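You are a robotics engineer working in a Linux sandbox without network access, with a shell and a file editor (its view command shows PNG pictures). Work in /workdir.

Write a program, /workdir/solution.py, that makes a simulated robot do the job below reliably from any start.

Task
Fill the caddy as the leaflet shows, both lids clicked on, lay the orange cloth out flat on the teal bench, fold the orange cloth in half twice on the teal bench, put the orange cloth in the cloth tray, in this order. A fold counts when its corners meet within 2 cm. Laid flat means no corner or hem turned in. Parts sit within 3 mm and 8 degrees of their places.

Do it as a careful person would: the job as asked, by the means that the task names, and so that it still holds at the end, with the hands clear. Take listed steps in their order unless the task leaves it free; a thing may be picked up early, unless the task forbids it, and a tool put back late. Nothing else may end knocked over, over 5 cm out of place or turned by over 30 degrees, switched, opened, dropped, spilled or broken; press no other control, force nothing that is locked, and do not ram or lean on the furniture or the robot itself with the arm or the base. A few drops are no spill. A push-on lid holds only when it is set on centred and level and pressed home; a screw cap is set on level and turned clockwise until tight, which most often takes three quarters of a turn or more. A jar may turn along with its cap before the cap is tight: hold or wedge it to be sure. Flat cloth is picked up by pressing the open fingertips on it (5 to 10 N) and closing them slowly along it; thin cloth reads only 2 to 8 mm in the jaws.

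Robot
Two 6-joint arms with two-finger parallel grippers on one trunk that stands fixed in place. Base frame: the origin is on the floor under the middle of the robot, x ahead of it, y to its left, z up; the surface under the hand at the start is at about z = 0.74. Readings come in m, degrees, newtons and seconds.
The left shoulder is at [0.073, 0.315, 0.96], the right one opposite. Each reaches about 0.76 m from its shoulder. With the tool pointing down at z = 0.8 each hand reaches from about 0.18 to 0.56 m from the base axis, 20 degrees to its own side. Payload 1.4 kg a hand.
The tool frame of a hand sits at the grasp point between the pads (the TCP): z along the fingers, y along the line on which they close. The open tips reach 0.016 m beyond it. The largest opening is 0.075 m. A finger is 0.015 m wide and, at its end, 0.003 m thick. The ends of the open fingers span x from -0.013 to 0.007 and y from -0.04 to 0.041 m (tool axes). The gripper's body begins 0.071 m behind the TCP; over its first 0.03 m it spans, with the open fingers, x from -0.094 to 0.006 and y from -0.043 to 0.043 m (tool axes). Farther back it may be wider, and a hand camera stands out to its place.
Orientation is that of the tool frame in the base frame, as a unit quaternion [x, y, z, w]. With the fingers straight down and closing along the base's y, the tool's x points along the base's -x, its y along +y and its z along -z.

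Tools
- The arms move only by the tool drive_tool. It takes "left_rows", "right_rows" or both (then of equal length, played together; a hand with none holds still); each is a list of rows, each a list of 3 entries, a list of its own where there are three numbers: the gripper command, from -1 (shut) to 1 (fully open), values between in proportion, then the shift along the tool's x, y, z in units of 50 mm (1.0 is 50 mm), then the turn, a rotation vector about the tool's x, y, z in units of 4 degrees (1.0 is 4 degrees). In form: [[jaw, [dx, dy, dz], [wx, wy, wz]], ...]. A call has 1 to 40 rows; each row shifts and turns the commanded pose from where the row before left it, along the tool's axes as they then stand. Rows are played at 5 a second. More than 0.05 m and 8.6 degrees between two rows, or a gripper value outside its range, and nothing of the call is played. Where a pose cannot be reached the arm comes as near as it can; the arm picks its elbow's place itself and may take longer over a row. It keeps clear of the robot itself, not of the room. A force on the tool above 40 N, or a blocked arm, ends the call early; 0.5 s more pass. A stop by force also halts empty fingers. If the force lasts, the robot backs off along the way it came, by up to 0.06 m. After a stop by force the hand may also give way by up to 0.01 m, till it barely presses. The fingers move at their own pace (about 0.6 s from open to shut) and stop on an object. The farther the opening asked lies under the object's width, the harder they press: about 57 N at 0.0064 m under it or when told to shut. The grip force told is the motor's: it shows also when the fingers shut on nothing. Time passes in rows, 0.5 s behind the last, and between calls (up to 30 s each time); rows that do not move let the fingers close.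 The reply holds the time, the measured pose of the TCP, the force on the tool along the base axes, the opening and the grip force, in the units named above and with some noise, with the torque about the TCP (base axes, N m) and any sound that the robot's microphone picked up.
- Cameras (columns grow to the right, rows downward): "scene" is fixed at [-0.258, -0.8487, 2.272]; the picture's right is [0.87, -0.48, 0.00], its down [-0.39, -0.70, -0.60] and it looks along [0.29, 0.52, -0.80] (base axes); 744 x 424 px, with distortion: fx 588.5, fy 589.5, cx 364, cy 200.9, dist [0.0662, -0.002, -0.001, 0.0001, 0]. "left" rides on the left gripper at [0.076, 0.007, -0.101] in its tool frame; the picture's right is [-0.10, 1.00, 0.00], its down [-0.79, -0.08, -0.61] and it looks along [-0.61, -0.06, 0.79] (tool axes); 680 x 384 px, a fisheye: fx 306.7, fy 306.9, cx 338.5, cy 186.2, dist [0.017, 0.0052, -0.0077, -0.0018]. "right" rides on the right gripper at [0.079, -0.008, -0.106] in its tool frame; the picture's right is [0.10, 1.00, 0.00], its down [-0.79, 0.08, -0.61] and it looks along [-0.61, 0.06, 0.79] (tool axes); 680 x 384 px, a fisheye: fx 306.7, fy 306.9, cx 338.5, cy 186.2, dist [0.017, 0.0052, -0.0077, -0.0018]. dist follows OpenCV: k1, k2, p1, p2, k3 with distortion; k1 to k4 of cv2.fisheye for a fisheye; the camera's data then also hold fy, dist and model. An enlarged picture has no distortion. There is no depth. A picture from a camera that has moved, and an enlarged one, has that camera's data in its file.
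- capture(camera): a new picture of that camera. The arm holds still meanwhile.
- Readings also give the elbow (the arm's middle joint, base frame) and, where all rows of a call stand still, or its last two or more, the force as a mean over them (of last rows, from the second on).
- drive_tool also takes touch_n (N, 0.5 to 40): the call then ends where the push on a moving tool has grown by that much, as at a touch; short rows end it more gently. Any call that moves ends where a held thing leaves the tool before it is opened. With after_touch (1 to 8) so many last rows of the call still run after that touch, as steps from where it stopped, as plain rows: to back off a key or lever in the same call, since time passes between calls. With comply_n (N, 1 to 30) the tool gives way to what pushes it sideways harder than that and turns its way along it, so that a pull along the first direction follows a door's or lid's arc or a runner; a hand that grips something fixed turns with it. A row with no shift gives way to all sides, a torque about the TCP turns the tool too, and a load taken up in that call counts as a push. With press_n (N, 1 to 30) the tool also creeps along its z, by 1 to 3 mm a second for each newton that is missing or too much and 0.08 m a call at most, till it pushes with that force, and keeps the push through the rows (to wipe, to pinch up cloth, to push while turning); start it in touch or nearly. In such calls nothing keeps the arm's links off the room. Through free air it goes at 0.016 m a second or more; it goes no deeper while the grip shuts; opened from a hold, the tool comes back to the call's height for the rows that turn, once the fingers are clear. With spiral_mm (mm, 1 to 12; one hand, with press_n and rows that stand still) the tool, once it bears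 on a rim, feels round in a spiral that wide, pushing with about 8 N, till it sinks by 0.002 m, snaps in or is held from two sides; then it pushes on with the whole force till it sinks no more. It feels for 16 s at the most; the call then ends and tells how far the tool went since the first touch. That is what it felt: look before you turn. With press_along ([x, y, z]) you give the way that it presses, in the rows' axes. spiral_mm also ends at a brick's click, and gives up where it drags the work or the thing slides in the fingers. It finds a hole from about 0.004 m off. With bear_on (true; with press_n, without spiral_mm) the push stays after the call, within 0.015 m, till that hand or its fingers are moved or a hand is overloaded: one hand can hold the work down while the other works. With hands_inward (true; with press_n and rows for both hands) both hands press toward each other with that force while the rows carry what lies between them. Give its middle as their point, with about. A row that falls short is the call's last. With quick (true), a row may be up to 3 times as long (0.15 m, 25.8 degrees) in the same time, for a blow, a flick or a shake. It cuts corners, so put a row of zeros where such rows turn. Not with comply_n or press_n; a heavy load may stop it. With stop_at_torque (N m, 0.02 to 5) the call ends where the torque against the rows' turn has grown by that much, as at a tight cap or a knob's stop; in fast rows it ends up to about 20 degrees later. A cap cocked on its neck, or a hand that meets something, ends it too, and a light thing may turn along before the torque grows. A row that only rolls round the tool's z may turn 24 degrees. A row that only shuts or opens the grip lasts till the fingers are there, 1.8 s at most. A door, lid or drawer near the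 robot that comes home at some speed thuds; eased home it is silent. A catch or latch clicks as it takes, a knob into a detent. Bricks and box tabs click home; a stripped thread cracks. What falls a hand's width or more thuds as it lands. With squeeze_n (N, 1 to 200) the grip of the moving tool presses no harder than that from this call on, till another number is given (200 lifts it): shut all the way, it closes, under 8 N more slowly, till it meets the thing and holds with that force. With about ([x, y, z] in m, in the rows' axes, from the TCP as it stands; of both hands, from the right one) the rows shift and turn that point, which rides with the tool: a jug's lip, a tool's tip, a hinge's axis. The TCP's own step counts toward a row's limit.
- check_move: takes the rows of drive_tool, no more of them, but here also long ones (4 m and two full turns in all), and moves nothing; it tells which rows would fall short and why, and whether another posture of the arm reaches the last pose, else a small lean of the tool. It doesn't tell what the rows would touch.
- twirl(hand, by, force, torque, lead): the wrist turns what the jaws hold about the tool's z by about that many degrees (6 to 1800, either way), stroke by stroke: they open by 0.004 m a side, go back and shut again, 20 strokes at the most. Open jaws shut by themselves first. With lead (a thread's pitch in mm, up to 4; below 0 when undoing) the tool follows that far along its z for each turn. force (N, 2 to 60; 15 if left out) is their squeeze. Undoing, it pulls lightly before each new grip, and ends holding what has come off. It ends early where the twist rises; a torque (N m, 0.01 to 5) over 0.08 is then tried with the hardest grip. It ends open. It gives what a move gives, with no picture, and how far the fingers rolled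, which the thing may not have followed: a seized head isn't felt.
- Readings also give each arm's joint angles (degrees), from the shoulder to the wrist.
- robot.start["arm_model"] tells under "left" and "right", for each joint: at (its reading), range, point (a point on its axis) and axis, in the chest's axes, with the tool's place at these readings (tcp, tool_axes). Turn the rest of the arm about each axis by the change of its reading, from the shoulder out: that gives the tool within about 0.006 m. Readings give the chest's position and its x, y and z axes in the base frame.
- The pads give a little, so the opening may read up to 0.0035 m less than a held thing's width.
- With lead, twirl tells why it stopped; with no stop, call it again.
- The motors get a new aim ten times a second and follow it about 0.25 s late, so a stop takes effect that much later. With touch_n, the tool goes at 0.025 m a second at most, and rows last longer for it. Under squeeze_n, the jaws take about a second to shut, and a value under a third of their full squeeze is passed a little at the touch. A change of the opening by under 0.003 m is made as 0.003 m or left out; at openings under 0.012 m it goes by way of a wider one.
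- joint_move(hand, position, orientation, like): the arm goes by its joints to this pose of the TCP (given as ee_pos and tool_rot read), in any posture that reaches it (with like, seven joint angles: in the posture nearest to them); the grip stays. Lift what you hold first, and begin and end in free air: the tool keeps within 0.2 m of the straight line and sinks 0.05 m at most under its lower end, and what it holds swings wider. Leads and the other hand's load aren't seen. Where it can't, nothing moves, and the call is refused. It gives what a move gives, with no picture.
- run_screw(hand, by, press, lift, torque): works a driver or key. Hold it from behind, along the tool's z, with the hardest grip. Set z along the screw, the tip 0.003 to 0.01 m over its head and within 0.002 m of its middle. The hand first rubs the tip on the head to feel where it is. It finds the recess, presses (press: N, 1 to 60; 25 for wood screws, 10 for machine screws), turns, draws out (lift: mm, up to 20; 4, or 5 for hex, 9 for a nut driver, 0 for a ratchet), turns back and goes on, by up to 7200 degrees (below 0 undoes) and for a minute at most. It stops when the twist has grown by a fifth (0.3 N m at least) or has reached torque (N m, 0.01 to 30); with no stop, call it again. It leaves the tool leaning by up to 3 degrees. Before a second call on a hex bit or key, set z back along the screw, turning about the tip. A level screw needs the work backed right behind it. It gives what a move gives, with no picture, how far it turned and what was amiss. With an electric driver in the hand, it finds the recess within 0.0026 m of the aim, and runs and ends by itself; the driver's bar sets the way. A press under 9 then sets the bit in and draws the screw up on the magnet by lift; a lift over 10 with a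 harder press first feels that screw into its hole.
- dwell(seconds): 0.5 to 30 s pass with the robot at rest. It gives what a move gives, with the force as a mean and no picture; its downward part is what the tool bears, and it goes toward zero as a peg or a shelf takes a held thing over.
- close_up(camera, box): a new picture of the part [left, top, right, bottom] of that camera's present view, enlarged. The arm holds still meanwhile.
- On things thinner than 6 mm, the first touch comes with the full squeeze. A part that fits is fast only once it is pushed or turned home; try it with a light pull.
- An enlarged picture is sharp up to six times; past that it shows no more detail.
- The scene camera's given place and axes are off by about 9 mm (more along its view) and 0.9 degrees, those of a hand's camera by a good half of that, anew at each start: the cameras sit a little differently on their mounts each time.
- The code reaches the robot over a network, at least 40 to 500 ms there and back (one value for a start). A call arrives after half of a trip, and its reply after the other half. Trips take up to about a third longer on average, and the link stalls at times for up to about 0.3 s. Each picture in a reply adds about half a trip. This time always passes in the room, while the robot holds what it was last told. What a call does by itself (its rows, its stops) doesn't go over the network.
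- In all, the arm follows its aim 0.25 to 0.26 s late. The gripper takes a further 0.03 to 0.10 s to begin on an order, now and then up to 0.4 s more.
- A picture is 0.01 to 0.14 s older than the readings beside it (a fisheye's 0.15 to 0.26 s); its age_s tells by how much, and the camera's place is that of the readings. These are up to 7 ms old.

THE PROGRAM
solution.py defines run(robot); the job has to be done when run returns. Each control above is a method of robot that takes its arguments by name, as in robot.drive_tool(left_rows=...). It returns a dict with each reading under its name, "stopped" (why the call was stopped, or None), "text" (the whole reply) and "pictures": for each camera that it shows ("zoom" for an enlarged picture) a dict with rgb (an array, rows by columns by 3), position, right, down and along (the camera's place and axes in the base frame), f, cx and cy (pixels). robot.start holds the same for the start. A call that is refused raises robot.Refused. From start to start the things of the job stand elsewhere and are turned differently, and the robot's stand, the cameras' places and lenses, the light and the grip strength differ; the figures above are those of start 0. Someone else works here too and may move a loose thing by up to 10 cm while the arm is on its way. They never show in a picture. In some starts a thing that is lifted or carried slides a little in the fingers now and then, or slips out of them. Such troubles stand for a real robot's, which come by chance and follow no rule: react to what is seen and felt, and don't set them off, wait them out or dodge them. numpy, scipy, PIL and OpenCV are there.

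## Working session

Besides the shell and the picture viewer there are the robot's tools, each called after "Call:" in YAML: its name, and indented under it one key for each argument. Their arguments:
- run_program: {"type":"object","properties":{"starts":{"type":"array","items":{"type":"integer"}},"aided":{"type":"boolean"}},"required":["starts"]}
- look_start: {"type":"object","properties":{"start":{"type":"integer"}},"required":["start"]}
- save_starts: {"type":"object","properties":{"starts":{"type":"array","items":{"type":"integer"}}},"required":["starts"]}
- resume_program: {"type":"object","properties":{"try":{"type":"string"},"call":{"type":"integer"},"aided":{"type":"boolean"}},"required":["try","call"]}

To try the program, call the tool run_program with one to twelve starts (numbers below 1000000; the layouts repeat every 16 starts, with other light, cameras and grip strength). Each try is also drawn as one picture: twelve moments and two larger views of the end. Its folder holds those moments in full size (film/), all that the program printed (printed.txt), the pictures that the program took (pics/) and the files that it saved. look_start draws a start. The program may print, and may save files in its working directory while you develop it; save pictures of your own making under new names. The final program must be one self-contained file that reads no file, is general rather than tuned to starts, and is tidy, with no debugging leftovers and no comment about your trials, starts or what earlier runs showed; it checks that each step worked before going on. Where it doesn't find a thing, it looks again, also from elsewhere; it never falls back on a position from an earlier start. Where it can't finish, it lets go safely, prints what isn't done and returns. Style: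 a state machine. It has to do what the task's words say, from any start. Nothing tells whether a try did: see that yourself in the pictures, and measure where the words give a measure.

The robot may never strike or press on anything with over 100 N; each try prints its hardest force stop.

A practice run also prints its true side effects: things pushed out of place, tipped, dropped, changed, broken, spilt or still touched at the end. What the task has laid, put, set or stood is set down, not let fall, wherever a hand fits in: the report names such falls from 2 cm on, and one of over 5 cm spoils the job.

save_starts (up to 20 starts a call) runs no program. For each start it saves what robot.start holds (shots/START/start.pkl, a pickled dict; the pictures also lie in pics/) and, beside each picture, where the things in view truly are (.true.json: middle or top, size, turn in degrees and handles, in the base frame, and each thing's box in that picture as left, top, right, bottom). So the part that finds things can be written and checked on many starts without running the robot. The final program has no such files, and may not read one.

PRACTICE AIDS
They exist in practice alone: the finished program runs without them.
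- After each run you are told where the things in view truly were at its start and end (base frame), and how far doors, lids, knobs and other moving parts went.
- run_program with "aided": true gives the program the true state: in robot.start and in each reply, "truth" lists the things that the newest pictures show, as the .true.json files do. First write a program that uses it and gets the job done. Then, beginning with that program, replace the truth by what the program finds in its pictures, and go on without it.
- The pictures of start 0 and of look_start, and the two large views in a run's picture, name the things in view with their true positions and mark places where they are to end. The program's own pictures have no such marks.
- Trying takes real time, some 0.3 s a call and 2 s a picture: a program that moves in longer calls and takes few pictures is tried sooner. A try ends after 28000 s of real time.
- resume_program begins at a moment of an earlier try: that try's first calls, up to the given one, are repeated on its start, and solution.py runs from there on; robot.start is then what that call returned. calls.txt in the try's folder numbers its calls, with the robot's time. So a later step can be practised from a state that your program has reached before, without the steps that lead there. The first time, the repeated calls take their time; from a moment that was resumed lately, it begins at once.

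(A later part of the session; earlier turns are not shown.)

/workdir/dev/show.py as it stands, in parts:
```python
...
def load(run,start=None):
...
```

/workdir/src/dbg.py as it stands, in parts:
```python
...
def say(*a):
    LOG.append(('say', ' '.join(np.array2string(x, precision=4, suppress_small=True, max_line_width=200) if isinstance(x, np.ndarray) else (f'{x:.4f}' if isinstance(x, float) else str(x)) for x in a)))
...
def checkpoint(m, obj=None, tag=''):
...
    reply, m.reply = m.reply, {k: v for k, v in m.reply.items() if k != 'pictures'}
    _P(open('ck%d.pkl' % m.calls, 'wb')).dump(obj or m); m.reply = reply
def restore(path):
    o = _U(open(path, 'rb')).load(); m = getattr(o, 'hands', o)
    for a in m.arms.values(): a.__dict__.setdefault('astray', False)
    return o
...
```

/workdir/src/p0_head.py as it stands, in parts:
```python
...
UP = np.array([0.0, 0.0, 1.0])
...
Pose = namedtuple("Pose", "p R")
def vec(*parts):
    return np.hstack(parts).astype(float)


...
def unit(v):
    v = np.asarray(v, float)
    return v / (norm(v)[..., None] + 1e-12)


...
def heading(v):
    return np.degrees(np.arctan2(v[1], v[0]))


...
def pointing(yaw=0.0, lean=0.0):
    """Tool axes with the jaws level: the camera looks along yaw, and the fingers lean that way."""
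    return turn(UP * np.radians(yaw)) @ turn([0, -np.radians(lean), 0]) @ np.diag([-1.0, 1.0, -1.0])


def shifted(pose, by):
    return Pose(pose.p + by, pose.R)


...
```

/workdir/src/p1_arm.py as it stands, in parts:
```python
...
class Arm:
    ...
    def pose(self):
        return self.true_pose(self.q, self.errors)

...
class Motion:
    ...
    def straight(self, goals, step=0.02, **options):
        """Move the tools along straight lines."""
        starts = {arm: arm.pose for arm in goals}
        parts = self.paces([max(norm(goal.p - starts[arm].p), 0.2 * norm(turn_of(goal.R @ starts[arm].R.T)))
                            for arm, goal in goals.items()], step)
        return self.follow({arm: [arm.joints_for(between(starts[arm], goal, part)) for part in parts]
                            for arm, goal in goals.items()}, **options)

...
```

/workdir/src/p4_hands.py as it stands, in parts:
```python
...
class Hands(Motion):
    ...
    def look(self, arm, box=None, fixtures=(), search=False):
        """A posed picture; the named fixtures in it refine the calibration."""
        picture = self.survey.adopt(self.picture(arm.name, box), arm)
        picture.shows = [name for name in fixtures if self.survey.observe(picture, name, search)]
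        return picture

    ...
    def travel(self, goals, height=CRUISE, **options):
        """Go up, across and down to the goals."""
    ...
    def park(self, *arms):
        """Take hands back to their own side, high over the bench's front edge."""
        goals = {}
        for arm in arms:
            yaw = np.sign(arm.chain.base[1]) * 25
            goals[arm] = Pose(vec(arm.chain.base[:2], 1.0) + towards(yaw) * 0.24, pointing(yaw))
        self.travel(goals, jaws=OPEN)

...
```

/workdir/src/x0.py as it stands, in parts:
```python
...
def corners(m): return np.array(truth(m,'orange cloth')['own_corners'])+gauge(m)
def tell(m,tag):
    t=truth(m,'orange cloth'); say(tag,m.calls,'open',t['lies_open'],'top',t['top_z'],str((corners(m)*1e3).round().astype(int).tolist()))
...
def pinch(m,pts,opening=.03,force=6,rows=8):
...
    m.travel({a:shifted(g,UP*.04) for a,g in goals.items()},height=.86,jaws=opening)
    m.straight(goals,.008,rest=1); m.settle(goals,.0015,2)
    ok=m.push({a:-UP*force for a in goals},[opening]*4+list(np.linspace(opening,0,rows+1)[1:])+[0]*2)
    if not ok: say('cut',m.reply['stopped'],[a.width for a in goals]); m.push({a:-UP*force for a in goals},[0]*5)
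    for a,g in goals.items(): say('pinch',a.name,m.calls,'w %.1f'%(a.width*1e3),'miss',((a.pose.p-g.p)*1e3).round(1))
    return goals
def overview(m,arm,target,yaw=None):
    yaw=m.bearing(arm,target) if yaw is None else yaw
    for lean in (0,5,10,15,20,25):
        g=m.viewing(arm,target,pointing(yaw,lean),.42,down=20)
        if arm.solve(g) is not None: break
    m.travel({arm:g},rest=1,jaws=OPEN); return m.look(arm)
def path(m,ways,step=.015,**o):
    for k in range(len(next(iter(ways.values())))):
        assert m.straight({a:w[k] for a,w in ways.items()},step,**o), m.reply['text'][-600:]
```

```bash
cd /workdir; cat src/p2_picture.py src/p3_survey.py
```

```text
# ------------------------------------------------------------------ pictures

HUES = {"red": (-12, 14), "orange": (17, 39), "yellow": (42, 68), "green": (100, 150),
        "teal": (155, 194), "blue": (200, 235)}
Outline = namedtuple("Outline", "points tangents inward")
Edges = namedtuple("Edges", "points misses slopes tried")


class Picture:
    """A picture with its lens and the pose of its camera."""

    def __init__(self, data):
        self.rgb = data["rgb"]
        self.pose = Pose(np.array(data["position"], float),
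                         squared_up(np.array([data["right"], data["down"], data["along"]]).T))
        self.focal = np.array([data["f"], data.get("fy", data["f"])])
        self.centre = np.array([data["cx"], data["cy"]])
        self.fisheye = data.get("model") == "fisheye"
        self.dist = np.array(data.get("dist", np.zeros(4)), float)
        self.size = np.array(self.rgb.shape[1::-1])
        self.zoom = self.focal[0] / 307
        smooth = cv2.GaussianBlur(self.rgb.astype(np.float32) / 255, (0, 0), 0.7)
        self.hue, self.saturation, self.value = cv2.split(cv2.cvtColor(smooth, cv2.COLOR_RGB2HSV))
        light = (self.rgb.astype(np.float32) / 255) ** 2.2
        self.light = cv2.GaussianBlur(light, (0, 0), 0.7) * (100 / np.percentile(light[::4, ::4, 1], 70))
        self.clear = np.zeros(self.rgb.shape[:2], np.uint8)
        self.clear[2:-2, 2:-2] = 1
        if self.fisheye:
            rows, columns = np.indices(self.clear.shape)
            self.clear[np.hypot(columns - self.centre[0], rows - self.centre[1]) > 1.06 * self.focal[0]] = 0

    def _bend(self, square):
        k = self.dist
        square = np.minimum(square, 2.1)
        return 1 + square * (k[0] + square * (k[1] + square * (k[2] + square * k[3])))

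    def project(self, points):
        local = to_local(self.pose, points)
        flat, depth = local[..., :2], local[..., 2:]
        if self.fisheye:
            off = norm(flat)[..., None] + 1e-12
            angle = np.arctan2(off, depth)
            return flat / off * angle * self._bend(angle ** 2) * self.focal + self.centre
        return flat / np.maximum(depth, 1e-3) * self.focal + self.centre

    def rays(self, pixels):
        flat = (np.asarray(pixels, float) - self.centre) / self.focal
        if not self.fisheye:
            return unit(np.concatenate([flat, np.ones_like(flat[..., :1])], -1)) @ self.pose.R.T
        angle = off = norm(flat)[..., None] + 1e-12
        for _ in range(5):
            angle = off / self._bend(angle ** 2)
        return np.concatenate([flat / off * np.sin(angle), np.cos(angle)], -1) @ self.pose.R.T

    def on_plane(self, pixels, z):
        rays = self.rays(pixels)
        return self.pose.p + rays * (z - self.pose.p[2]) / np.minimum(rays[..., 2:], -1e-3)

    def colour(self, name):
        """The mask of one colour."""
        if name == "dark":
            return (self.value < 0.42) & (self.saturation < 0.33)
        if name == "pale":
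            return (self.value > 0.4) & (self.saturation < 0.25)
        low, high = HUES[name]
        floor = {"teal": 0.28, "orange": 0.55, "yellow": 0.5, "red": 0.45}.get(name, 0.38)
        return ((self.hue - low) % 360 < high - low) & (self.saturation > floor) & (self.value > 0.12)

    def mix(self, *weights):
        """A weighted sum of the channels, in linear light scaled to the picture's middle brightness."""
        return self.light @ np.float32(weights)

    @staticmethod
    def read(image, pixels, outside=0.0):
        """An image's values at an array of pixels."""
        pixels = np.asarray(pixels, np.float32)
        grid = pixels if pixels.ndim == 3 else pixels.reshape(-1, 1, 2)
        values = cv2.remap(image.astype(np.float32), grid, None, cv2.INTER_LINEAR,
                           borderMode=cv2.BORDER_CONSTANT, borderValue=[outside] * 3)
        return values.reshape(pixels.shape[:-1] + image.shape[2:])

    def shape(self, points):
        """The mask of the convex body that these points span."""
        mask = np.zeros_like(self.clear)
        points = points[to_local(self.pose, points)[:, 2] > (-0.02 if self.fisheye else 0.005)]
        if len(points) > 2:
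            pixels = np.rint(self.project(points).clip(-20000, 20000)).astype(np.int32)
            cv2.fillConvexPoly(mask, cv2.convexHull(pixels), 1)
        return mask

    def hide(self, points):
        self.clear[self.shape(points) > 0] = 0

    def edges(self, image, outline, reach, floor):
        """Find where an image rises on the way out across an outline; any change counts in a colour image."""
        points, tangents, inward = outline
        at = self.project(points)
        along = unit(self.project(points + tangents * 1e-4) - at)
        out = along[:, ::-1] * [1, -1]
        out *= -np.sign(((self.project(points + inward * 1e-4) - at) * out).sum(1))[:, None]
        seen = np.all([self.read(self.clear, at + out * side) > 0.99 for side in (-2, 2)], 0) if len(at) else []
        if not np.any(seen):
            return Edges(np.zeros((0, 3)), np.zeros(0), np.zeros((0, 3)), 0)
        points, at, along, out = points[seen], at[seen], along[seen], out[seen]
        steps = np.arange(-reach - 3, reach + 3.01, 0.5)
        lines = at[:, None] + out[:, None] * steps[:, None]
        profile = sum(self.read(image, lines + along[:, None] * side) for side in (-1.5, 0, 1.5)) / 3
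        rise = gaussian_filter1d(profile, 1.4, axis=1, order=1) * 2
        rise = (norm(rise) if rise.ndim == 3 else rise) * (self.read(self.clear, lines) > 0.99)
        peaks = (rise >= np.roll(rise, 1, 1)) & (rise >= np.roll(rise, -1, 1)) & (np.abs(steps) <= reach)
        best = (rise * peaks * np.exp(-0.5 * (steps / reach) ** 2)).argmax(1).clip(1, len(steps) - 2)
        rows = np.arange(len(at))
        before, peak, after = (rise[rows, best + k] for k in (-1, 0, 1))
        found = peaks[rows, best] & (peak > floor) & (before != 0) & (after != 0)
        offset = steps[best] + 0.25 * (before - after) / np.minimum(before - 2 * peak + after, -1e-9)
        slopes = np.stack([((self.project(points + axis * 1e-5) - at) * out).sum(1) for axis in np.eye(3)], 1) / 1e-5
        return Edges(points[found], -offset[found], slopes[found], len(at))


def joined(outlines):
    return Outline(*map(np.vstack, zip(*outlines)))


def placed(pose, outline):
    return Outline(to_world(pose, outline.points), outline.tangents @ pose.R.T, outline.inward @ pose.R.T)


def segment(a, b, inward, spacing, spare=0.002):
    length = norm(b - a)
    parts = np.linspace(spare, length - spare, max(int(length / spacing), 2))[:, None] / length
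    return Outline(a + (b - a) * parts, np.tile(unit(b - a), (len(parts), 1)), np.tile(inward, (len(parts), 1)))


def circle(centre, radius, count=32):
    angles = np.arange(count) * 2 * np.pi / count
    out = np.column_stack([np.cos(angles), np.sin(angles), np.zeros(count)])
    return Outline(centre + radius * out, np.cross(UP, out), -out)


def block(low, high, count=2):
    """A lattice of points that fills a box."""
    return np.array(list(itertools.product(*np.linspace(low, high, count).T)))


def finger_points(opening, margin=0.0):
    """Points on each of the two fingers, in tool axes: slices of nine from the tip to the root."""
    slices = ((TIP + margin, -0.007, 0.003), (-0.012, -0.026, 0.008), (-0.03, -0.039, 0.015), (-0.05, -0.06, 0.024),
              (-0.071, -0.094, 0.026))
    points = np.vstack([np.unique(block([back - margin, -margin, z], [0.006 + margin, thick + margin, z], 3), axis=0)
                        for z, back, thick in slices]) + [0, opening / 2, 0]
    return points, points * [1, -1, 1]


def robust_step(misses, slopes, offset, information, scale, noise):
    """The change of parameters that best cancels the misses, given a prior; and the information after it."""
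    step = np.zeros(len(offset))
    for widen in (4, 2, 1, 1, 1):
        weights = 1 / (1 + ((misses + slopes @ step) / (scale * widen)) ** 2) ** 2 / noise ** 2
        total = slopes.T @ (weights[:, None] * slopes) + information
        step = -np.linalg.solve(total, slopes.T @ (weights * misses) + information @ offset)
    return step, total


class Plan:
    """A grid over the bench, on which pictures are seen from above."""

    def __init__(self, low, high, cell):
        self.low, self.cell = np.array(low), cell
        self.xy = np.stack(np.meshgrid(*(np.arange(a, b, cell) for a, b in zip(low, high)), indexing="ij"), -1)

    def pixels(self, picture, z):
        return picture.project(np.dstack([self.xy, np.full(self.xy.shape[:2], z)]))

    def view(self, picture, image, z):
        return picture.read(image * picture.clear, self.pixels(picture, z))

    def index(self, points):
        return (np.asarray(points)[..., :2] - self.low) / self.cell

    def place(self, index):
        return self.low + np.asarray(index) * self.cell


# ---------------------------------------------------- calibration and fixtures

Fixture = namedtuple("Fixture", "index half height colour contrast holes")
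HOLES = {"dispenser": (0.004, 0.0638, 0.02275), "tube": (0.004, 0.0159, 0.01375),
         "dropper": (0.004, -0.024, 0.01575), "blower": (0.004, -0.0679, 0.01775)}
FIXTURES = {"caddy": Fixture(38, (0.037, 0.105), 0.026, "dark", (-0.3, 1.0, 0.0), list(HOLES.values())),
            "tray": Fixture(41, (0.1168, 0.1168), 0.023, "blue", (0.0, 1.0, -0.28), [])}
ARM_MEAN = vec(np.zeros(12), np.radians([3.0, -0.4]), np.zeros(5))
ARM_SPREAD = vec([0.005] * 3, np.radians([0.3] * 3), np.radians([0.4, 0.4, 0.9, 2.6, 1.4, 1.2, 3.5, 0.4]),
                 [0.007, 0.004, 0.003], np.radians([0.3, 0.3]))
PICTURE_SPREAD = vec([0.0006] * 3, np.radians([0.15] * 3))
FIXTURE_SPREAD = vec(0.02, 0.02, 0.2)
REACHES = (9, 7, 5, 4, 3, 2, 1.5, 1.5)
SURPRISE = 50
BENCH = Plan((0.1, -0.75), (0.9, 0.9), 0.004)


def box_outline(fixture, eye):
    """The silhouette of a fixture, in its own axes, as seen from a point."""
    corners = [vec(a * fixture.half[0], b * fixture.half[1], 0) for a, b in ((1, 1), (-1, 1), (-1, -1), (1, -1))]
    outward = [towards(angle) for angle in (90, 180, 270, 0)]
    facing = [(eye - corner) @ out > 0 for corner, out in zip(corners, outward)]
    top, spare, parts = UP * fixture.height, 0.003 if fixture.holes else 0.015, []
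    for i, corner in enumerate(corners):
        lift, inward = (0, UP) if facing[i] else (top, -outward[i])
        parts.append(segment(corner + lift, corners[(i + 1) % 4] + lift, inward, 0.005, spare))
        if fixture.holes and facing[i] != facing[i - 1]:
            parts.append(segment(corner, corner + top, -outward[i - 1 if facing[i] else i], 0.005))
    return joined(parts)


def finger_outline():
    """The silhouette of the open fingers from the hand's camera, in tool axes."""
    pad = OPEN / 2
    corners = np.array([(-0.038, pad, -0.0297), (-0.0072, pad, TIP), (0.006, pad, TIP), (0.006, 0.0404, TIP),
                        (0.006, 0.0452, -0.012), (0.006, 0.0567, -0.0397)])
    inward = np.array([(1, 0, 0), (0, 0, -1), (0, 0, -1), (0, -1, 0), (0, -1, 0)], float)
    return joined([segment(a * mirror, b * mirror, way * mirror, 0.0015, 0.001)
                   for mirror in ([1, 1, 1], [1, -1, 1]) for a, b, way in zip(corners, corners[1:], inward)])


class Survey:
    """Joint estimate of how the arms and their cameras truly sit and of where caddy and tray stand.

    For each arm the state holds the camera's shift and turn on its mount and the errors of the joints;
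    for each fixture it holds x, y and yaw.
    """

    def __init__(self, arms):
        self.first = {arm: 19 * i for i, arm in enumerate(arms)}
        self.state = vec(ARM_MEAN, ARM_MEAN, np.zeros(6))
        self.spread = np.diag(vec(ARM_SPREAD, ARM_SPREAD, FIXTURE_SPREAD, FIXTURE_SPREAD) ** 2)
        self.known = set()
        self._share()

    def pose_of(self, name, state=None):
        x, y, yaw = (self.state if state is None else state)[FIXTURES[name].index:][:3]
        return Pose(vec(x, y, BENCH_Z), turn(UP * yaw))

    def loosen(self, name, share):
        """Allow for a fixture having been nudged."""
        part = slice(FIXTURES[name].index, FIXTURES[name].index + 3)
        self.spread[part, part] += np.diag((FIXTURE_SPREAD * share) ** 2)

    def _aim(self, picture, state):
        """Give a picture the poses of its tool and its camera; the last six values are its own error."""
        arm, own = picture.arm, state[self.first[picture.arm]:][:19]
        tool = arm.true_pose(picture.q, own[6:])
        picture.tool = Pose(tool.p + state[-6:-3], turn(state[-3:]) @ tool.R)
        picture.pose = Pose(to_world(picture.tool, picture.mount.p + own[:3]),
                            picture.tool.R @ turn(own[3:6]) @ picture.mount.R)

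    def adopt(self, picture, arm):
        """Pose a fresh picture by the calibration and mask the gripper in it."""
        read = arm.chain.forward(arm.q)
        picture.arm, picture.q = arm, arm.q
        picture.mount = Pose(to_local(read, picture.pose.p), read.R.T @ picture.pose.R)
        self._aim(picture, vec(self.state, np.zeros(6)))
        picture.unmasked, picture.opening = picture.clear, arm.width
        self._mask(picture)
        return picture

    def _mask(self, picture):
        picture.clear = picture.unmasked.copy()
        doubt = np.sqrt(np.diag(self.spread)[self.first[picture.arm]:][:3].mean())
        for points in finger_points(picture.opening, 0.001 + doubt):
            for part in (points[:18], points[9:]):
                picture.hide(to_world(picture.tool, part))
        picture.hide(to_world(picture.tool, block([-0.1, -0.06, -0.13], [0.007, 0.06, -0.062 + doubt], 6)))

    def _slopes(self, picture, edges, name, state):
        """How the edges' misses depend on the state."""
        arm, first, g = picture.arm, self.first[picture.arm], edges.slopes
        slopes = np.zeros((len(g), len(state)))
        swivel = np.cross(edges.points - picture.pose.p, g)
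        slopes[:, first:first + 6] = -np.hstack([g @ picture.tool.R, swivel @ picture.tool.R])
        if name is not None:
            twist = -np.hstack([g, np.cross(edges.points - picture.tool.p, g)])
            slopes[:, first + 6:first + 19] = twist @ arm.error_jacobian(picture.q)
            slopes[:, -6:] = twist
            index = FIXTURES[name].index
            slopes[:, index:index + 2] = g[:, :2]
            slopes[:, index + 2] = np.cross(edges.points - self.pose_of(name, state).p, g)[:, 2]
        return slopes

    def _prior(self):
        return vec(self.state, np.zeros(6)), block_diag(np.linalg.inv(self.spread), np.diag(PICTURE_SPREAD ** -2))

    def _accept(self, picture, state, information):
        self.state, self.spread = state[:-6], np.linalg.inv(information)[:-6, :-6]
        self._aim(picture, state)
        self._share()

    def _share(self):
        for arm, first in self.first.items():
            arm.errors = self.state[first + 6:first + 19]

    def observe_fingers(self, picture):
        """Refine a camera's place on its mount by the open fingers. False if they were not made out."""
        mean, information = self._prior()
        state, green, picture.clear = mean.copy(), picture.mix(0, 1, 0), picture.unmasked
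        for reach in (40, 25, 15, 9, 5, 3, 2, 1.5):
            self._aim(picture, state)
            edges = picture.edges(green, placed(picture.tool, finger_outline()), reach, 3)
            slopes = self._slopes(picture, edges, None, state)
            step, total = robust_step(edges.misses, slopes, state - mean, information, reach / 3, 0.4 * reach)
            state += step
        found = np.sum(np.abs(edges.misses + slopes @ step) < 0.6) > 0.75 * len(finger_outline().points)
        self._accept(picture, *((state, total) if found else (mean, information)))
        self._mask(picture)
        return found

    def match(self, picture, name):
        """Where a fixture's footprint matches a picture best, as x, y and yaw."""
        fixture = FIXTURES[name]
        inside = picture.colour(fixture.colour).astype(np.float32)
        body, teal = (BENCH.view(picture, image, BENCH_Z + fixture.height / 2)
                      for image in (inside, picture.colour("teal")))
        size = int((np.hypot(*fixture.half) + 0.04) / BENCH.cell)
        grid = np.moveaxis(np.indices((2 * size + 1,) * 2) - size, 0, -1) * BENCH.cell
        best = (-np.inf, None)
        for yaw in np.radians(np.arange(-90, 90, 3) if fixture.holes else np.arange(-45, 45, 3)):
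            beyond = (np.abs(grid @ turn(UP * yaw)[:2, :2]) - fixture.half).max(-1)
            core, rim = np.float32(beyond < 0), np.float32((beyond > 0.004) & (beyond < 0.03))
            core, rim = core / core.sum(), rim / rim.sum()
            score = (cv2.filter2D(body, -1, core - rim, borderType=cv2.BORDER_CONSTANT)
                     + cv2.filter2D(teal, -1, 0.7 * rim - core, borderType=cv2.BORDER_CONSTANT))
            cell = np.unravel_index(score.argmax(), score.shape)
            if score[cell] > best[0]:
                best = score[cell], vec(BENCH.place(cell), yaw)
        return best[1] if best[0] > 0.6 else None

    def _fit(self, picture, name, mean, information, start, reaches):
        """Fit the state to a fixture's edges; gives the share of the edges that agree, state and information."""
        fixture, state = FIXTURES[name], start.copy()
        contrast, green = picture.mix(*fixture.contrast), picture.mix(0, 1, 0)
        for reach in reaches:
            self._aim(picture, state)
            pose = self.pose_of(name, state)
            outline = box_outline(fixture, to_local(pose, picture.pose.p))
            found = [picture.edges(contrast, placed(pose, outline), reach * picture.zoom, 1.5)]
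            if fixture.holes and reach < 6:
                rims = joined([circle(vec(x, y, fixture.height), radius) for x, y, radius in fixture.holes])
                found.append(picture.edges(green, placed(pose, rims), reach * picture.zoom, 1.0))
            misses = np.hstack([edges.misses for edges in found]) / picture.zoom
            slopes = np.vstack([self._slopes(picture, edges, name, state) for edges in found]) / picture.zoom
            step, total = robust_step(misses, slopes, state - mean, information, reach / 3, 0.25 * reach)
            state += step
        agree = np.sum(np.abs(misses + slopes @ step) < 0.6)
        if (state - mean) @ information @ (state - mean) > SURPRISE:
            agree = 0
        return agree / max(sum(edges.tried for edges in found), 110), state, total

    def observe(self, picture, name, search=True):
        """Refine the state by a fixture that a picture shows. False if it was not made out."""
        before, fits = (picture.tool, picture.pose), []
        if name in self.known:
            mean, information = self._prior()
            fits.append(self._fit(picture, name, mean, information, mean, REACHES))
            picture.tool, picture.pose = before
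        place = self.match(picture, name) if search and not (fits and fits[0][0] > 0.8) else None
        if place is not None:
            period = 2 * np.pi if FIXTURES[name].holes else np.pi / 2
            for yaw in np.arange(place[2], place[2] + period - 0.1, np.pi):
                yaw += period * np.round((self.state[FIXTURES[name].index + 2] - yaw) / period)
                fits.append(self._refit(picture, name, vec(place[:2], yaw)))
            picture.tool, picture.pose = before
        share, state, information = max(fits, key=lambda fit: fit[0], default=(0, None, None))
        if share < (0.65 if name in self.known else 0.8):
            return False
        self._accept(picture, state, information)
        self.known.add(name)
        return True

    def _refit(self, picture, name, place):
        """Fit from a place found anew: as the calibration's error if that explains it, else as a move."""
        part = slice(FIXTURES[name].index, FIXTURES[name].index + 3)
        mean, information = self._prior()
        free_mean, free = mean.copy(), self.spread.copy()
        free_mean[part], free[part, :], free[:, part] = place, 0, 0
        free[part, part] = np.diag(FIXTURE_SPREAD ** 2)
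        free_information = information.copy()
        free_information[:-6, :-6] = np.linalg.inv(free)
        _, state, total = moved = self._fit(picture, name, free_mean, free_information, free_mean, REACHES)
        if name not in self.known:
            return moved
        state = state - np.linalg.solve(total - free_information + information,
                                        information @ (state - mean) - free_information @ (state - free_mean))
        if (state - mean) @ information @ (state - mean) > SURPRISE:
            return moved
        return self._fit(picture, name, mean, information, state, REACHES[2:])
```

```bash
cd /workdir; cat src/p4_hands.py src/dbg.py src/x0.py src/x2.py; cat src/build.sh build.sh 2>/dev/null; cat dev/lib.py dev/show.py dev/top.py
```

```text
# ------------------------------------------------------------ looking and going

CRUISE = 0.95
VIEWS = ((0, 0, 0, 0.36), (-50, 10, 15, 0.30), (45, 25, -15, 0.33), (-20, 35, 0, 0.40), (25, -8, 20, 0.30),
         (-75, 0, -15, 0.33), (70, 5, 10, 0.32))


class Hands(Motion):
    """Motion that is guided by the hand cameras."""

    def __init__(self, robot):
        super().__init__(robot)
        self.survey = Survey(self.arms.values())
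        self.left, self.right = self.arms["left"], self.arms["right"]
        self.own = {self.left: "caddy", self.right: "tray"}

    def look(self, arm, box=None, fixtures=(), search=False):
        """A posed picture; the named fixtures in it refine the calibration."""
        picture = self.survey.adopt(self.picture(arm.name, box), arm)
        picture.shows = [name for name in fixtures if self.survey.observe(picture, name, search)]
        return picture

    @staticmethod
    def viewing(arm, target, rot, distance, down=17.0, aside=0.0):
        """The tool's pose from which a target shows at these angles from the fingers' direction."""
        sight = unit(vec(-np.tan(np.radians(down)), np.tan(np.radians(aside)), 1))
        return Pose(target - rot @ (sight * distance + arm.mount.p), rot)

    @staticmethod
    def bearing(arm, point):
        return heading(point - arm.chain.base)

    def raised(self, arm, pose, height):
        """A reachable pose at least this high, over or else behind the given one."""
        lifted = shifted(pose, UP * max(height - pose.p[2], 0))
        yaw = self.bearing(arm, pose.p)
        for back, lean in itertools.product((0, 0.03, 0.06, 0.1, 0.15), (0, 8, 16, 25)):
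            goal = Pose(lifted.p - towards(yaw) * back, turn(towards(yaw - 90) * np.radians(lean)) @ pose.R)
            if arm.solve(goal, LIMIT_MARGIN) is not None:
                return goal
        raise Trouble(f"the {arm.name} hand has no room above {np.round(pose.p, 3)}")

    def travel(self, goals, height=CRUISE, **options):
        """Go up, across and down to the goals."""
        ups = {arm: self.raised(arm, arm.pose, height) for arm in goals if arm.pose.p[2] < height - 0.02}
        overs = {arm: self.raised(arm, goal, height) for arm, goal in goals.items()}
        low = any(goal.p[2] < height for goal in goals.values())
        if not ((not ups or self.straight(ups, 0.025)) and self.swing(overs, **({} if low else options))
                and (not low or self.straight(goals, 0.025, **options))):
            raise Trouble(f"a move was stopped: {self.reply['stopped']}")

    def park(self, *arms):
        """Take hands back to their own side, high over the bench's front edge."""
        goals = {}
        for arm in arms:
            yaw = np.sign(arm.chain.base[1]) * 25
            goals[arm] = Pose(vec(arm.chain.base[:2], 1.0) + towards(yaw) * 0.24, pointing(yaw))
        self.travel(goals, jaws=OPEN)

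    def find_fixtures(self):
        """Look about until each hand has seen its own fingers and, roughly, the fixture on its side."""
        blind, places = set(self.own), {}
        for aside, out, yaw in ((0, 0.22, 0), (0.1, 0.22, 25), (-0.1, 0.22, -25), (0, 0.3, 0), (0.1, 0.27, -40),
                                (-0.1, 0.27, 40), (0, 0.18, 50), (0, 0.18, -50)):
            arms = [arm for arm in self.own if arm in blind or arm not in places]
            if not arms:
                break
            self.travel({arm: Pose(vec(arm.chain.base[:2] + [out, aside], 1.0), pointing(yaw, 8)) for arm in arms},
                        jaws=OPEN, rest=1)
            for arm in arms:
                picture = self.look(arm)
                if arm in blind and self.survey.observe_fingers(picture):
                    blind.remove(arm)
                place = self.survey.match(picture, self.own[arm])
                if place is not None:
                    places[arm] = vec(place[:2], BENCH_Z)
        if len(places) < len(self.own):
            raise Trouble("the caddy or the tray was not found")
        return places

    def fixture_view(self, arm, target, swing, lean, roll, distance):
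        tray, yaw = self.own[arm] == "tray", self.bearing(arm, target) + swing * np.sign(arm.chain.base[1])
        for more, farther, down in itertools.product((0, 10, 20), (0, 0.04, -0.03), (19, 25)):
            rot = turn(towards(yaw) * np.radians(roll)) @ pointing(yaw, lean + more)
            goal = self.viewing(arm, target, rot, distance + farther + 0.04 * tray, down + 6 * tray)
            if arm.solve(goal) is not None and goal.p[2] > 0.9 and goal.p[0] > 0.16:
                return goal
        return None

    def calibrate(self):
        """Look at the fixtures from many sides, which tells how the arms truly stand."""
        places, seen = self.find_fixtures(), dict.fromkeys(self.own, 0)
        for view in VIEWS * 2:
            goals = {arm: self.fixture_view(arm, places[arm], *view) for arm in self.own if seen[arm] < 6}
            goals = {arm: goal for arm, goal in goals.items() if goal is not None}
            if goals:
                self.travel(goals, 0.9, rest=1)
            for arm in goals:
                if self.look(arm, fixtures=[self.own[arm]], search=True).shows:
                    places[arm] = self.survey.pose_of(self.own[arm]).p
                    seen[arm] += 1
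        if min(seen.values()) < 3:
            raise Trouble("the caddy or the tray was not seen clearly")
        for arm, other in ((self.left, self.right), (self.right, self.left)):
            self.park(other)
            self.look_across(arm, self.own[other])
        self.park(self.right)

    def look_across(self, arm, name):
        """Look at the other hand's fixture, which ties the two arms' calibrations together."""
        target, side = self.survey.pose_of(name).p, np.sign(arm.chain.base[1])
        for spot in ((0.33, 0.02 * side), (0.42, 0.08 * side), (0.25, 0.0)):
            yaw = heading(target - vec(spot, 0))
            goal = Pose(vec(spot, 1.02), pointing(yaw, 25))
            if arm.solve(goal) is not None:
                self.travel({arm: goal}, rest=1)
                if self.look(arm, fixtures=[name], search=True).shows:
                    return


import pickle as _pk, time as _tm, os as _os, traceback as _tb
LOG = []
def log(*a):
    LOG.append(a)
def say(*a):
    LOG.append(('say', ' '.join(np.array2string(x, precision=4, suppress_small=True, max_line_width=200) if isinstance(x, np.ndarray) else (f'{x:.4f}' if isinstance(x, float) else str(x)) for x in a)))
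def dump():
    _pk.dump(LOG, open('log.pkl', 'wb'))
    open('say.txt', 'w').write('\n'.join(e[1] for e in LOG if e[0] == 'say')+'\n')
_call = Motion.call
def _logged(self, control, **arguments):
    r = _call(self, control, **arguments)
    self.calls = getattr(self, 'calls', 0) + 1
    if r.get('truth'): self.truth = {**getattr(self,'truth',{}), **{t['name']: t for t in r['truth'] if 'centre' in t or 'bench' in t['name']}}
    LOG.append(('call', self.calls, control, arguments, r))
    return r
Motion.call = _logged
_look = Hands.look
def _looked(self, arm, *a, **k):
    p = _look(self, arm, *a, **k)
    LOG.append(('look', self.calls, arm.name, tuple(p.pose), tuple(p.tool), p.opening, self.survey.state.copy()))
    return p
Hands.look = _looked
def truth(m, name):
    return {**{t['name']: t for t in m.robot.start.get('truth', []) if 'centre' in t or 'bench' in t['name']}, **getattr(m, 'truth', {})}[name]
def gauge(m):
    if 'centre' not in truth(m,'cloth tray'): m.truth['cloth tray']['centre']=m.truth['cloth tray']['top']
    return vec((m.survey.pose_of('caddy').p[:2] - truth(m, 'cleaning caddy')['centre'][:2] + m.survey.pose_of('tray').p[:2] - truth(m, 'cloth tray')['centre'][:2]) / 2, 0)
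class _P(_pk.Pickler):
    def persistent_id(self, o):
        if o is _ROBOT[0]: return 'robot'
        if isinstance(o, type) and globals().get(o.__name__) is o and o.__module__ == __name__: return 'class:' + o.__name__
class _U(_pk.Unpickler):
    def persistent_load(self, i): return _ROBOT[0] if i == 'robot' else globals()[i[6:]]
_ROBOT = [None]
def checkpoint(m, obj=None, tag=''):
    say('checkpoint', m.calls, tag, 't=%.0f' % m.reply.get('time_s',0))
    reply, m.reply = m.reply, {k: v for k, v in m.reply.items() if k != 'pictures'}
    _P(open('ck%d.pkl' % m.calls, 'wb')).dump(obj or m); m.reply = reply
def restore(path):
    o = _U(open(path, 'rb')).load(); m = getattr(o, 'hands', o)
    for a in m.arms.values(): a.__dict__.setdefault('astray', False)
    return o
def guarded(robot, work):
    _ROBOT[0] = robot
    try: work(robot)
    except Exception: say(_tb.format_exc()); print(_tb.format_exc()[-900:])
    finally: dump()
def run(robot): guarded(robot, work)
def corners(m): return np.array(truth(m,'orange cloth')['own_corners'])+gauge(m)
def tell(m,tag):
    t=truth(m,'orange cloth'); say(tag,m.calls,'open',t['lies_open'],'top',t['top_z'],str((corners(m)*1e3).round().astype(int).tolist()))
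def tipped(p,yaw,lean):
    R=pointing(yaw,lean); return Pose(p-R@vec(.006*min(lean/10,1),0,TIP),R)
def reach(arm,p,yaw,least=0):
    for lean in range(least,90,5):
        if arm.solve(tipped(p,yaw,lean)) is not None and arm.solve(tipped(p+towards(yaw)*.02,yaw,lean)) is not None: return tipped(p,yaw,lean)
    raise Trouble(f'no reach {p} {yaw}')
def pinch(m,pts,opening=.03,force=6,rows=8):
    goals={a:reach(a,vec(p[:2],BENCH_Z+.001),yaw) for a,(p,yaw) in pts.items()}
    m.travel({a:shifted(g,UP*.04) for a,g in goals.items()},height=.86,jaws=opening)
    m.straight(goals,.008,rest=1); m.settle(goals,.0015,2)
    ok=m.push({a:-UP*force for a in goals},[opening]*4+list(np.linspace(opening,0,rows+1)[1:])+[0]*2)
    if not ok: say('cut',m.reply['stopped'],[a.width for a in goals]); m.push({a:-UP*force for a in goals},[0]*5)
    for a,g in goals.items(): say('pinch',a.name,m.calls,'w %.1f'%(a.width*1e3),'miss',((a.pose.p-g.p)*1e3).round(1))
    return goals
def overview(m,arm,target,yaw=None):
    yaw=m.bearing(arm,target) if yaw is None else yaw
    for lean in (0,5,10,15,20,25):
        g=m.viewing(arm,target,pointing(yaw,lean),.42,down=20)
        if arm.solve(g) is not None: break
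    m.travel({arm:g},rest=1,jaws=OPEN); return m.look(arm)
def path(m,ways,step=.015,**o):
    for k in range(len(next(iter(ways.values())))):
        assert m.straight({a:w[k] for a,w in ways.items()},step,**o), m.reply['text'][-600:]
def work(robot):
    m=restore('/workdir/runs/010_start2/ck33.pkl'); L,R=m.left,m.right; m.park(L)
    K=np.array([80,80,80,10,10,10.])
    for x,y,yaw,lean,roll in ((.29,-.17,0,0,0),(.6,-.2,10,30,0),(.58,-.2,60,25,25)):
        rot=turn(towards(yaw)*np.radians(roll))@pointing(yaw,lean); g=Pose(vec(x,y,.741)-rot@vec(0,0,TIP),rot)
        m.travel({R:shifted(g,UP*.03)},height=.86,jaws=0); m.straight({R:g},.005,rest=1)
        q0=R.q.copy(); base=R.q+R.lag; J=R.chain.jacobian(q0,at=to_world(R.chain.forward(q0),[0,0,TIP]))[:3]
        for F in [(0,0,0),(0,0,-4),(0,0,-8),(0,0,-12),(0,0,-16),(0,0,-20),(5,0,-20),(-5,0,-20),(0,5,-20),(0,-5,-20),(0,0,-20),(0,0,-10),(0,0,0)]:
            m.play({R:[(R.chain.forward(base+J.T@np.array(F,float)/K),0)]*4}); r=m.reply
            tau=-R.chain.jacobian(R.q).T@vec(R.force,r['right_torque']); log('k',x,R.lag,tau)
            say(F,'dq',np.degrees(R.q-q0).round(1),'F',R.force.round(1),'tau',tau.round(2),'lag',np.degrees(R.lag).round(1),'dz %.1f'%((R.pose.p-g.p)[2]*1e3))
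#!/bin/bash
cd /workdir/src; cat $(ls p[0-9]_*.py) "$@" > ../solution.py; python3 -c "import ast;ast.parse(open('../solution.py').read())"
import glob,pickle,sys,time
for f in sorted(glob.glob('/workdir/src/p[0-9]_*.py')): exec(compile(open(f).read(),f,'exec'))
np.set_printoptions(precision=2,suppress=True,linewidth=190)
from sheet import sheet
def tr(T,name): return [t for t in T if t['name']==name][-1]
def bgr(p,k=1): return cv2.resize(p.rgb[...,::-1],None,fx=k,fy=k,interpolation=cv2.INTER_CUBIC)
def dots(im,px,c=(0,255,0),k=1,r=1):
    for u in px:
        if np.abs(u).max()<1e4: cv2.circle(im,(int(((u[0]+.5)*k-.5)*8),int(((u[1]+.5)*k-.5)*8)),r*8,c,-1,cv2.LINE_AA,3)
from lib import *
def load(run,start=None):
    d=glob.glob('/workdir/runs/%03d_start%s'%(run,'*' if start is None else start))[0]
    LOG=pickle.load(open(d+'/log.pkl','rb')); calls={e[1]:e for e in LOG if e[0]=='call'}; P={}
    for e in LOG:
        if e[0]=='look':
            r=calls[e[1]][4]; p=Picture(list(r['pictures'].values())[0]); p.pose=Pose(*e[3]); p.tool=Pose(*e[4]); p.opening=e[5]; p.state=e[6]; p.hand=e[2]; p.truth={t['name']:t for t in r.get('truth',[])}
            p.unmasked=p.clear.copy()
            for pts in finger_points(p.opening,.002):
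                for part in (pts[:18],pts[9:]): p.hide(to_world(p.tool,part))
            p.hide(to_world(p.tool, block([-0.1, -0.06, -0.13], [0.007, 0.06, -0.061], 6)))
            P[e[1]]=p
    return LOG,calls,P
if __name__=='__main__':
    LOG,calls,P=load(int(sys.argv[1]),sys.argv[2]); ims=[]
    for n,p in P.items():
        im=bgr(p); im[p.clear==0]//=2; sv=Survey([]); sv.state=p.state
        for name in FIXTURES:
            po=sv.pose_of(name); dots(im,p.project(placed(po,box_outline(FIXTURES[name],to_local(po,p.pose.p))).points),(0,0,255))
        cv2.putText(im,str(n),(5,28),0,1,(0,255,255),2); ims.append(im)
    sheet(ims,4,450)
from show import *
def top(p,cell=.001,lo=(.17,-.36),hi=(.75,.3)):
    pl=Plan(lo,hi,cell); im=np.uint8(p.read(p.rgb*(.5+.5*p.clear[...,None]),pl.pixels(p,.742)))[...,::-1].copy()
    if 'orange cloth' in p.truth:
        g=p.state[38:40]-G0
        for i,c in enumerate(p.truth['orange cloth']['own_corners']):
            u=pl.index(np.array(c[:2])+g); cv2.circle(im,(int(u[1]),int(u[0])),4,[(255,0,0),(0,255,0),(0,0,255),(255,255,255)][i],1)
    return im[::-1,::-1].copy()
if __name__=='__main__':
    LOG,calls,P=load(int(sys.argv[1])); ims=[]; G0=None
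    for e in LOG:
        if e[0]=='say': print(e[1][:330])
    for d in [p.truth for p in P.values()]:
        if 'cleaning caddy' in d: G0=np.array(d['cleaning caddy']['centre'][:2])
    for n,p in P.items():
        im=top(p) if p.fisheye and p.pose.R[2,2]<-.45 and p.tool.p[2]>.88 and p.opening>.02 else bgr(p)
        cv2.putText(im,str(n),(5,28),0,1,(0,255,255),2); ims.append(im)
    sheet(ims,int(sys.argv[2]) if len(sys.argv)>2 else 3,int(sys.argv[3]) if len(sys.argv)>3 else 560)
```

View /workdir/start0/pics/000_scene.png

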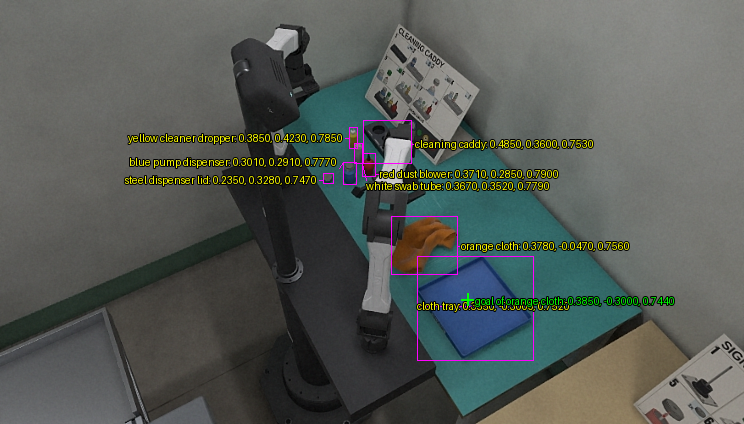

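```bash
cd /workdir; cat src/x1.py; python3 - <<'E'
import json,glob,numpy as np
for s in range(16):
    T=json.load(open(f'shots/{s}/pics/000_scene.true.json'))
    T=T if isinstance(T,list) else T.get('things',T)
    for t in T:
        if t['name']=='orange cloth':
            if s==0: print(t)
            c=np.array(t['own_corners']); print(s,(c*1e3).round().astype(int).tolist(),t.get('size'),t['lies_open'],t['top_z'])
E
cat runs/014_start2/say.txt | cut -c1-250 | head -30
```

```text
def work(robot):
    m=restore('/workdir/runs/010_start2/ck33.pkl'); L,R=m.left,m.right
    m.park(L); overview(m,R,vec(.43,-.05,.74)); tell(m,'start'); box=(230,50,450,270)
    for inside,op,yaw,F,rows in ((.002,.03,70,6,6),(.002,.03,70,2,3),(.015,.05,70,6,10),(.025,.06,70,7,12),(.035,.06,70,7,12),(.015,.05,115,6,10),(.025,.06,25,7,12)):
        c=corners(m); A=c[3]-towards(80)*inside; say('--',inside,op,yaw,F)
        g=pinch(m,{R:(A,yaw)},op,F,rows)[R]
        m.straight({R:shifted(g,UP*.04)},.008,rest=1); m.look(R,box); say('up',R.width*1e3,m.reply['stopped'],(to_local(R.pose,corners(m)[3])*1e3).round())
        m.straight({R:shifted(g,UP*.004+towards(80)*.003)},.008); m.grip(R,.04); m.straight({R:shifted(g,UP*.05)},.01,rest=1); m.look(R,box)
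{'name': 'orange cloth', 'centre': [0.378, -0.047, 0.756], 'corners': [[0.438, 0.027, 0.743], [0.263, 0.033, 0.743], [0.265, -0.105, 0.749], [0.478, -0.084, 0.759]], 'top_z': 0.797, 'own_corners': [[0.403, -0.012, 0.741], [0.451, -0.062, 0.741], [0.28, -0.117, 0.741], [0.263, 0.033, 0.743]], 'lies_open': 0.31, 'box': [391, 216, 457, 274]}
0 [[403, -12, 741], [451, -62, 741], [280, -117, 741], [263, 33, 743]] None 0.31 0.797
1 [[516, -44, 741], [540, -117, 741], [363, -75, 741], [423, 65, 742]] None 0.31 0.81
2 [[456, -34, 741], [484, -102, 741], [317, -62, 741], [383, 83, 742]] None 0.31 0.805
3 [[547, 72, 741], [597, 4, 740], [432, -38, 741], [386, 119, 743]] None 0.33 0.795
4 [[433, -67, 741], [447, -130, 740], [293, -56, 741], [367, 72, 742]] None 0.31 0.806
5 [[510, -14, 741], [559, -58, 740], [375, -83, 741], [394, 66, 741]] None 0.35 0.795
6 [[511, 23, 741], [515, -60, 741], [336, -13, 741], [410, 144, 742]] None 0.33 0.795
7 [[491, 90, 741], [543, 33, 741], [398, -21, 741], [340, 99, 741]] None 0.34 0.797
8 [[409, -1, 741], [431, -84, 740], [260, -59, 741], [309, 101, 743]] None 0.31 0.805
9 [[499, 149, 741], [555, 91, 740], [400, 15, 741], [365, 199, 742]] None 0.3 0.805
10 [[534, -76, 741], [592, -135, 740], [421, -195, 741], [396, -31, 742]] None 0.3 0.798
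11 [[481, -27, 743], [493, -98, 741], [345, -31, 741], [421, 104, 742]] None 0.32 0.808
12 [[437, -106, 749], [487, -173, 740], [288, -174, 741], [343, 11, 742]] None 0.33 0.807
13 [[458, 48, 741], [475, -31, 741], [311, 48, 741], [368, 170, 742]] None 0.31 0.809
14 [[519, 30, 741], [576, -33, 740], [404, -67, 741], [369, 66, 743]] None 0.32 0.798
15 [[499, 55, 741], [535, -20, 741], [359, -71, 741], [341, 103, 743]] None 0.34 0.8
start 36 open 0.3100 top 0.8050 [[448, -37, 741], [476, -105, 741], [309, -65, 741], [375, 80, 742]]
-- 0.0020 0.0300 70 6
pinch right 42 w 0.0 miss [2.  1.6 0.1]
up 0.0000 None [ 5. -1. 44.]
-- 0.0020 0.0300 70 2
pinch right 55 w 0.8 miss [0.6 1.  1.5]
up 0.8000 None [ 5.  8. 47.]
-- 0.0150 0.0500 70 6
pinch right 66 w 1.5 miss [ 7.4 -2.8 -0. ]
up 1.5000 None [-5.  2. 12.]
-- 0.0250 0.0600 70 7
pinch right 78 w 1.8 miss [ 3.7 -2.   0.3]
up 1.8000 None [-18.   2.  -6.]
-- 0.0350 0.0600 70 7
pinch right 90 w 1.8 miss [ 4.1 -2.2  0.8]
up 1.8000 None [-27.   0. -16.]
-- 0.0150 0.0500 115 6
pinch right 101 w 2.5 miss [ 6.   2.3 -0.3]
up 2.0000 None [-9.  4.  6.]
-- 0.0250 0.0600 25 7
pinch right 113 w 2.0 miss [  4.7 -12.5   0.2]
up 1.8000 None [-17.   1.  11.]
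```

```bash
cd /workdir/src; cat > x1.py <<'E'
def work(robot):
    m=restore('/workdir/runs/010_start2/ck33.pkl'); L,R=m.left,m.right
    m.park(L); overview(m,R,vec(.43,-.05,.74)); tell(m,'start'); m.park(R)
    c=corners(m); mid=c.mean(0); inward=unit(mid-c[3]); yaw=heading(inward)
    say('yaw',yaw)
    g=pinch(m,{L:(c[3]+inward*.018,yaw)},.05,6,10)[L]
    checkpoint(m)
    m.straight({L:shifted(g,UP*.06)},.01,rest=1); say('w',L.width)
    top=Pose(vec(.45,.0,1.19),pointing(-40,45))
    m.straight({L:Pose(vec(.43,.02,.95),pointing(yaw,20))},.02); m.straight({L:top},.02,rest=5); say('w',L.width)
    m.travel({R:Pose(vec(.25,-.25,1.0),pointing(50,85))},rest=1); m.look(R); tell(m,'hang'); say('tool',L.pose.p); checkpoint(m)
    m.park(R)
    path(m,{L:[Pose(vec(.45,-.2,1.17),pointing(-50,60)),Pose(vec(.45,.13,.77),pointing(-50,20))]},.015)
    overview(m,R,vec(.45,-.08,.74)); tell(m,'laid'); say('w',L.width); checkpoint(m)
E
./build.sh dbg.py x0.py x1.py
```

```text
(no output)
```

Call:
resume_program:
  try: "010_start2"
  call: 33
  aided: true

```text
start 2: the program ran to its end; ended at 97 s after 11 calls; force stops 0; side effects: wiping cloth is still touched; picture: runs/015_start2/film.png
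truly, at the start (base frame, m): blue pump dispenser middle [0.413, 0.322, 0.777], turned -68.0 degrees; white swab tube middle [0.389, 0.248, 0.779], turned -22.0 degrees; yellow cleaner dropper middle [0.452, 0.469, 0.785], turned -152.0 degrees; red dust blower middle [0.48, 0.157, 0.79], turned -32.0 degrees; steel dispenser lid middle [0.352, 0.42, 0.747], turned -159.0 degrees; green tube lid middle [0.309, 0.345, 0.747], turned 142.0 degrees; orange cloth middle [0.433, -0.058, 0.758], its own corners [[0.456, -0.034, 0.741], [0.484, -0.102, 0.741], [0.317, -0.062, 0.741], [0.383, 0.083, 0.742]], 31% lying open; teal bench top [0.54, 0.05, 0.74], turned -90.0 degrees; cloth tray top [0.435, -0.35, 0.744], turned -90.0 degrees; cleaning caddy middle [0.535, 0.31, 0.753], turned -90.0 degrees; cloth tray middle [0.435, -0.35, 0.752], turned -90.0 degrees; leaflet middle [0.71, 0.327, 0.873], turned -91.0 degrees
truly, at the end (base frame, m): blue pump dispenser middle [0.413, 0.322, 0.777], turned -68.0 degrees; white swab tube middle [0.389, 0.248, 0.779], turned -22.0 degrees; yellow cleaner dropper middle [0.452, 0.469, 0.785], turned -152.0 degrees; red dust blower middle [0.48, 0.157, 0.79], turned -32.0 degrees; steel dispenser lid middle [0.352, 0.42, 0.747], turned -159.0 degrees; green tube lid middle [0.309, 0.345, 0.747], turned 142.0 degrees; orange cloth middle [0.444, -0.043, 0.79], its own corners [[0.455, -0.027, 0.741], [0.482, -0.101, 0.741], [0.311, -0.074, 0.741], [0.443, 0.035, 0.94]], 19% lying open; teal bench top [0.54, 0.05, 0.74], turned -90.0 degrees; cloth tray top [0.435, -0.35, 0.744], turned -90.0 degrees; cloth tray middle [0.435, -0.35, 0.752], turned -90.0 degrees; cleaning caddy middle [0.535, 0.31, 0.753], turned -90.0 degrees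; leaflet middle [0.71, 0.327, 0.873], turned -91.0 degrees
Traceback (most recent call last):
  File "solution.py", line 975, in guarded
    try: work(robot)
         ~~~~^^^^^^^
  File "solution.py", line 1014, in work
    m.straight({L:Pose(vec(.43,.02,.95),pointing(yaw,20))},.02); m.straight({L:top},.02,rest=5); say('w',L.width)
                                                                 ~~~~~~~~~~^^^^^^^^^^^^^^^^^^^^
  File "solution.py", line 363, in straight
    return self.follow({arm: [arm.joints_for(between(starts[arm], goal, part)) for part in parts]
                              ~~~~~~~~~~~~~~^^^^^^^^^^^^^^^^^^^^^^^^^^^^^^^^^^
  File "solution.py", line 241, in joints_for
    raise Trouble(f"the {self.name} hand cannot reach {np.round(pose.p, 3)}")
<run_path>.Trouble: the left hand cannot reach [0.442 0.008 1.096]
```

```bash
cd /workdir/dev; python3 top.py 15 3 600
```

```text
start 36 open 0.3100 top 0.8050 [[448, -37, 741], [476, -105, 741], [309, -65, 741], [375, 80, 742]]
yaw -76.4170
pinch left 42 w 2.0 miss [0.9 1.2 0.1]
checkpoint 42  t=92
w 0.0020
Traceback (most recent call last):
  File "solution.py", line 975, in guarded
    try: work(robot)
         ~~~~^^^^^^^
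  File "solution.py", line 1014, in work
    m.straight({L:Pose(vec(.43,.02,.95),pointing(yaw,20))},.02); m.straight({L:top},.02,rest=5); say('w',L.width)
                                                       
```

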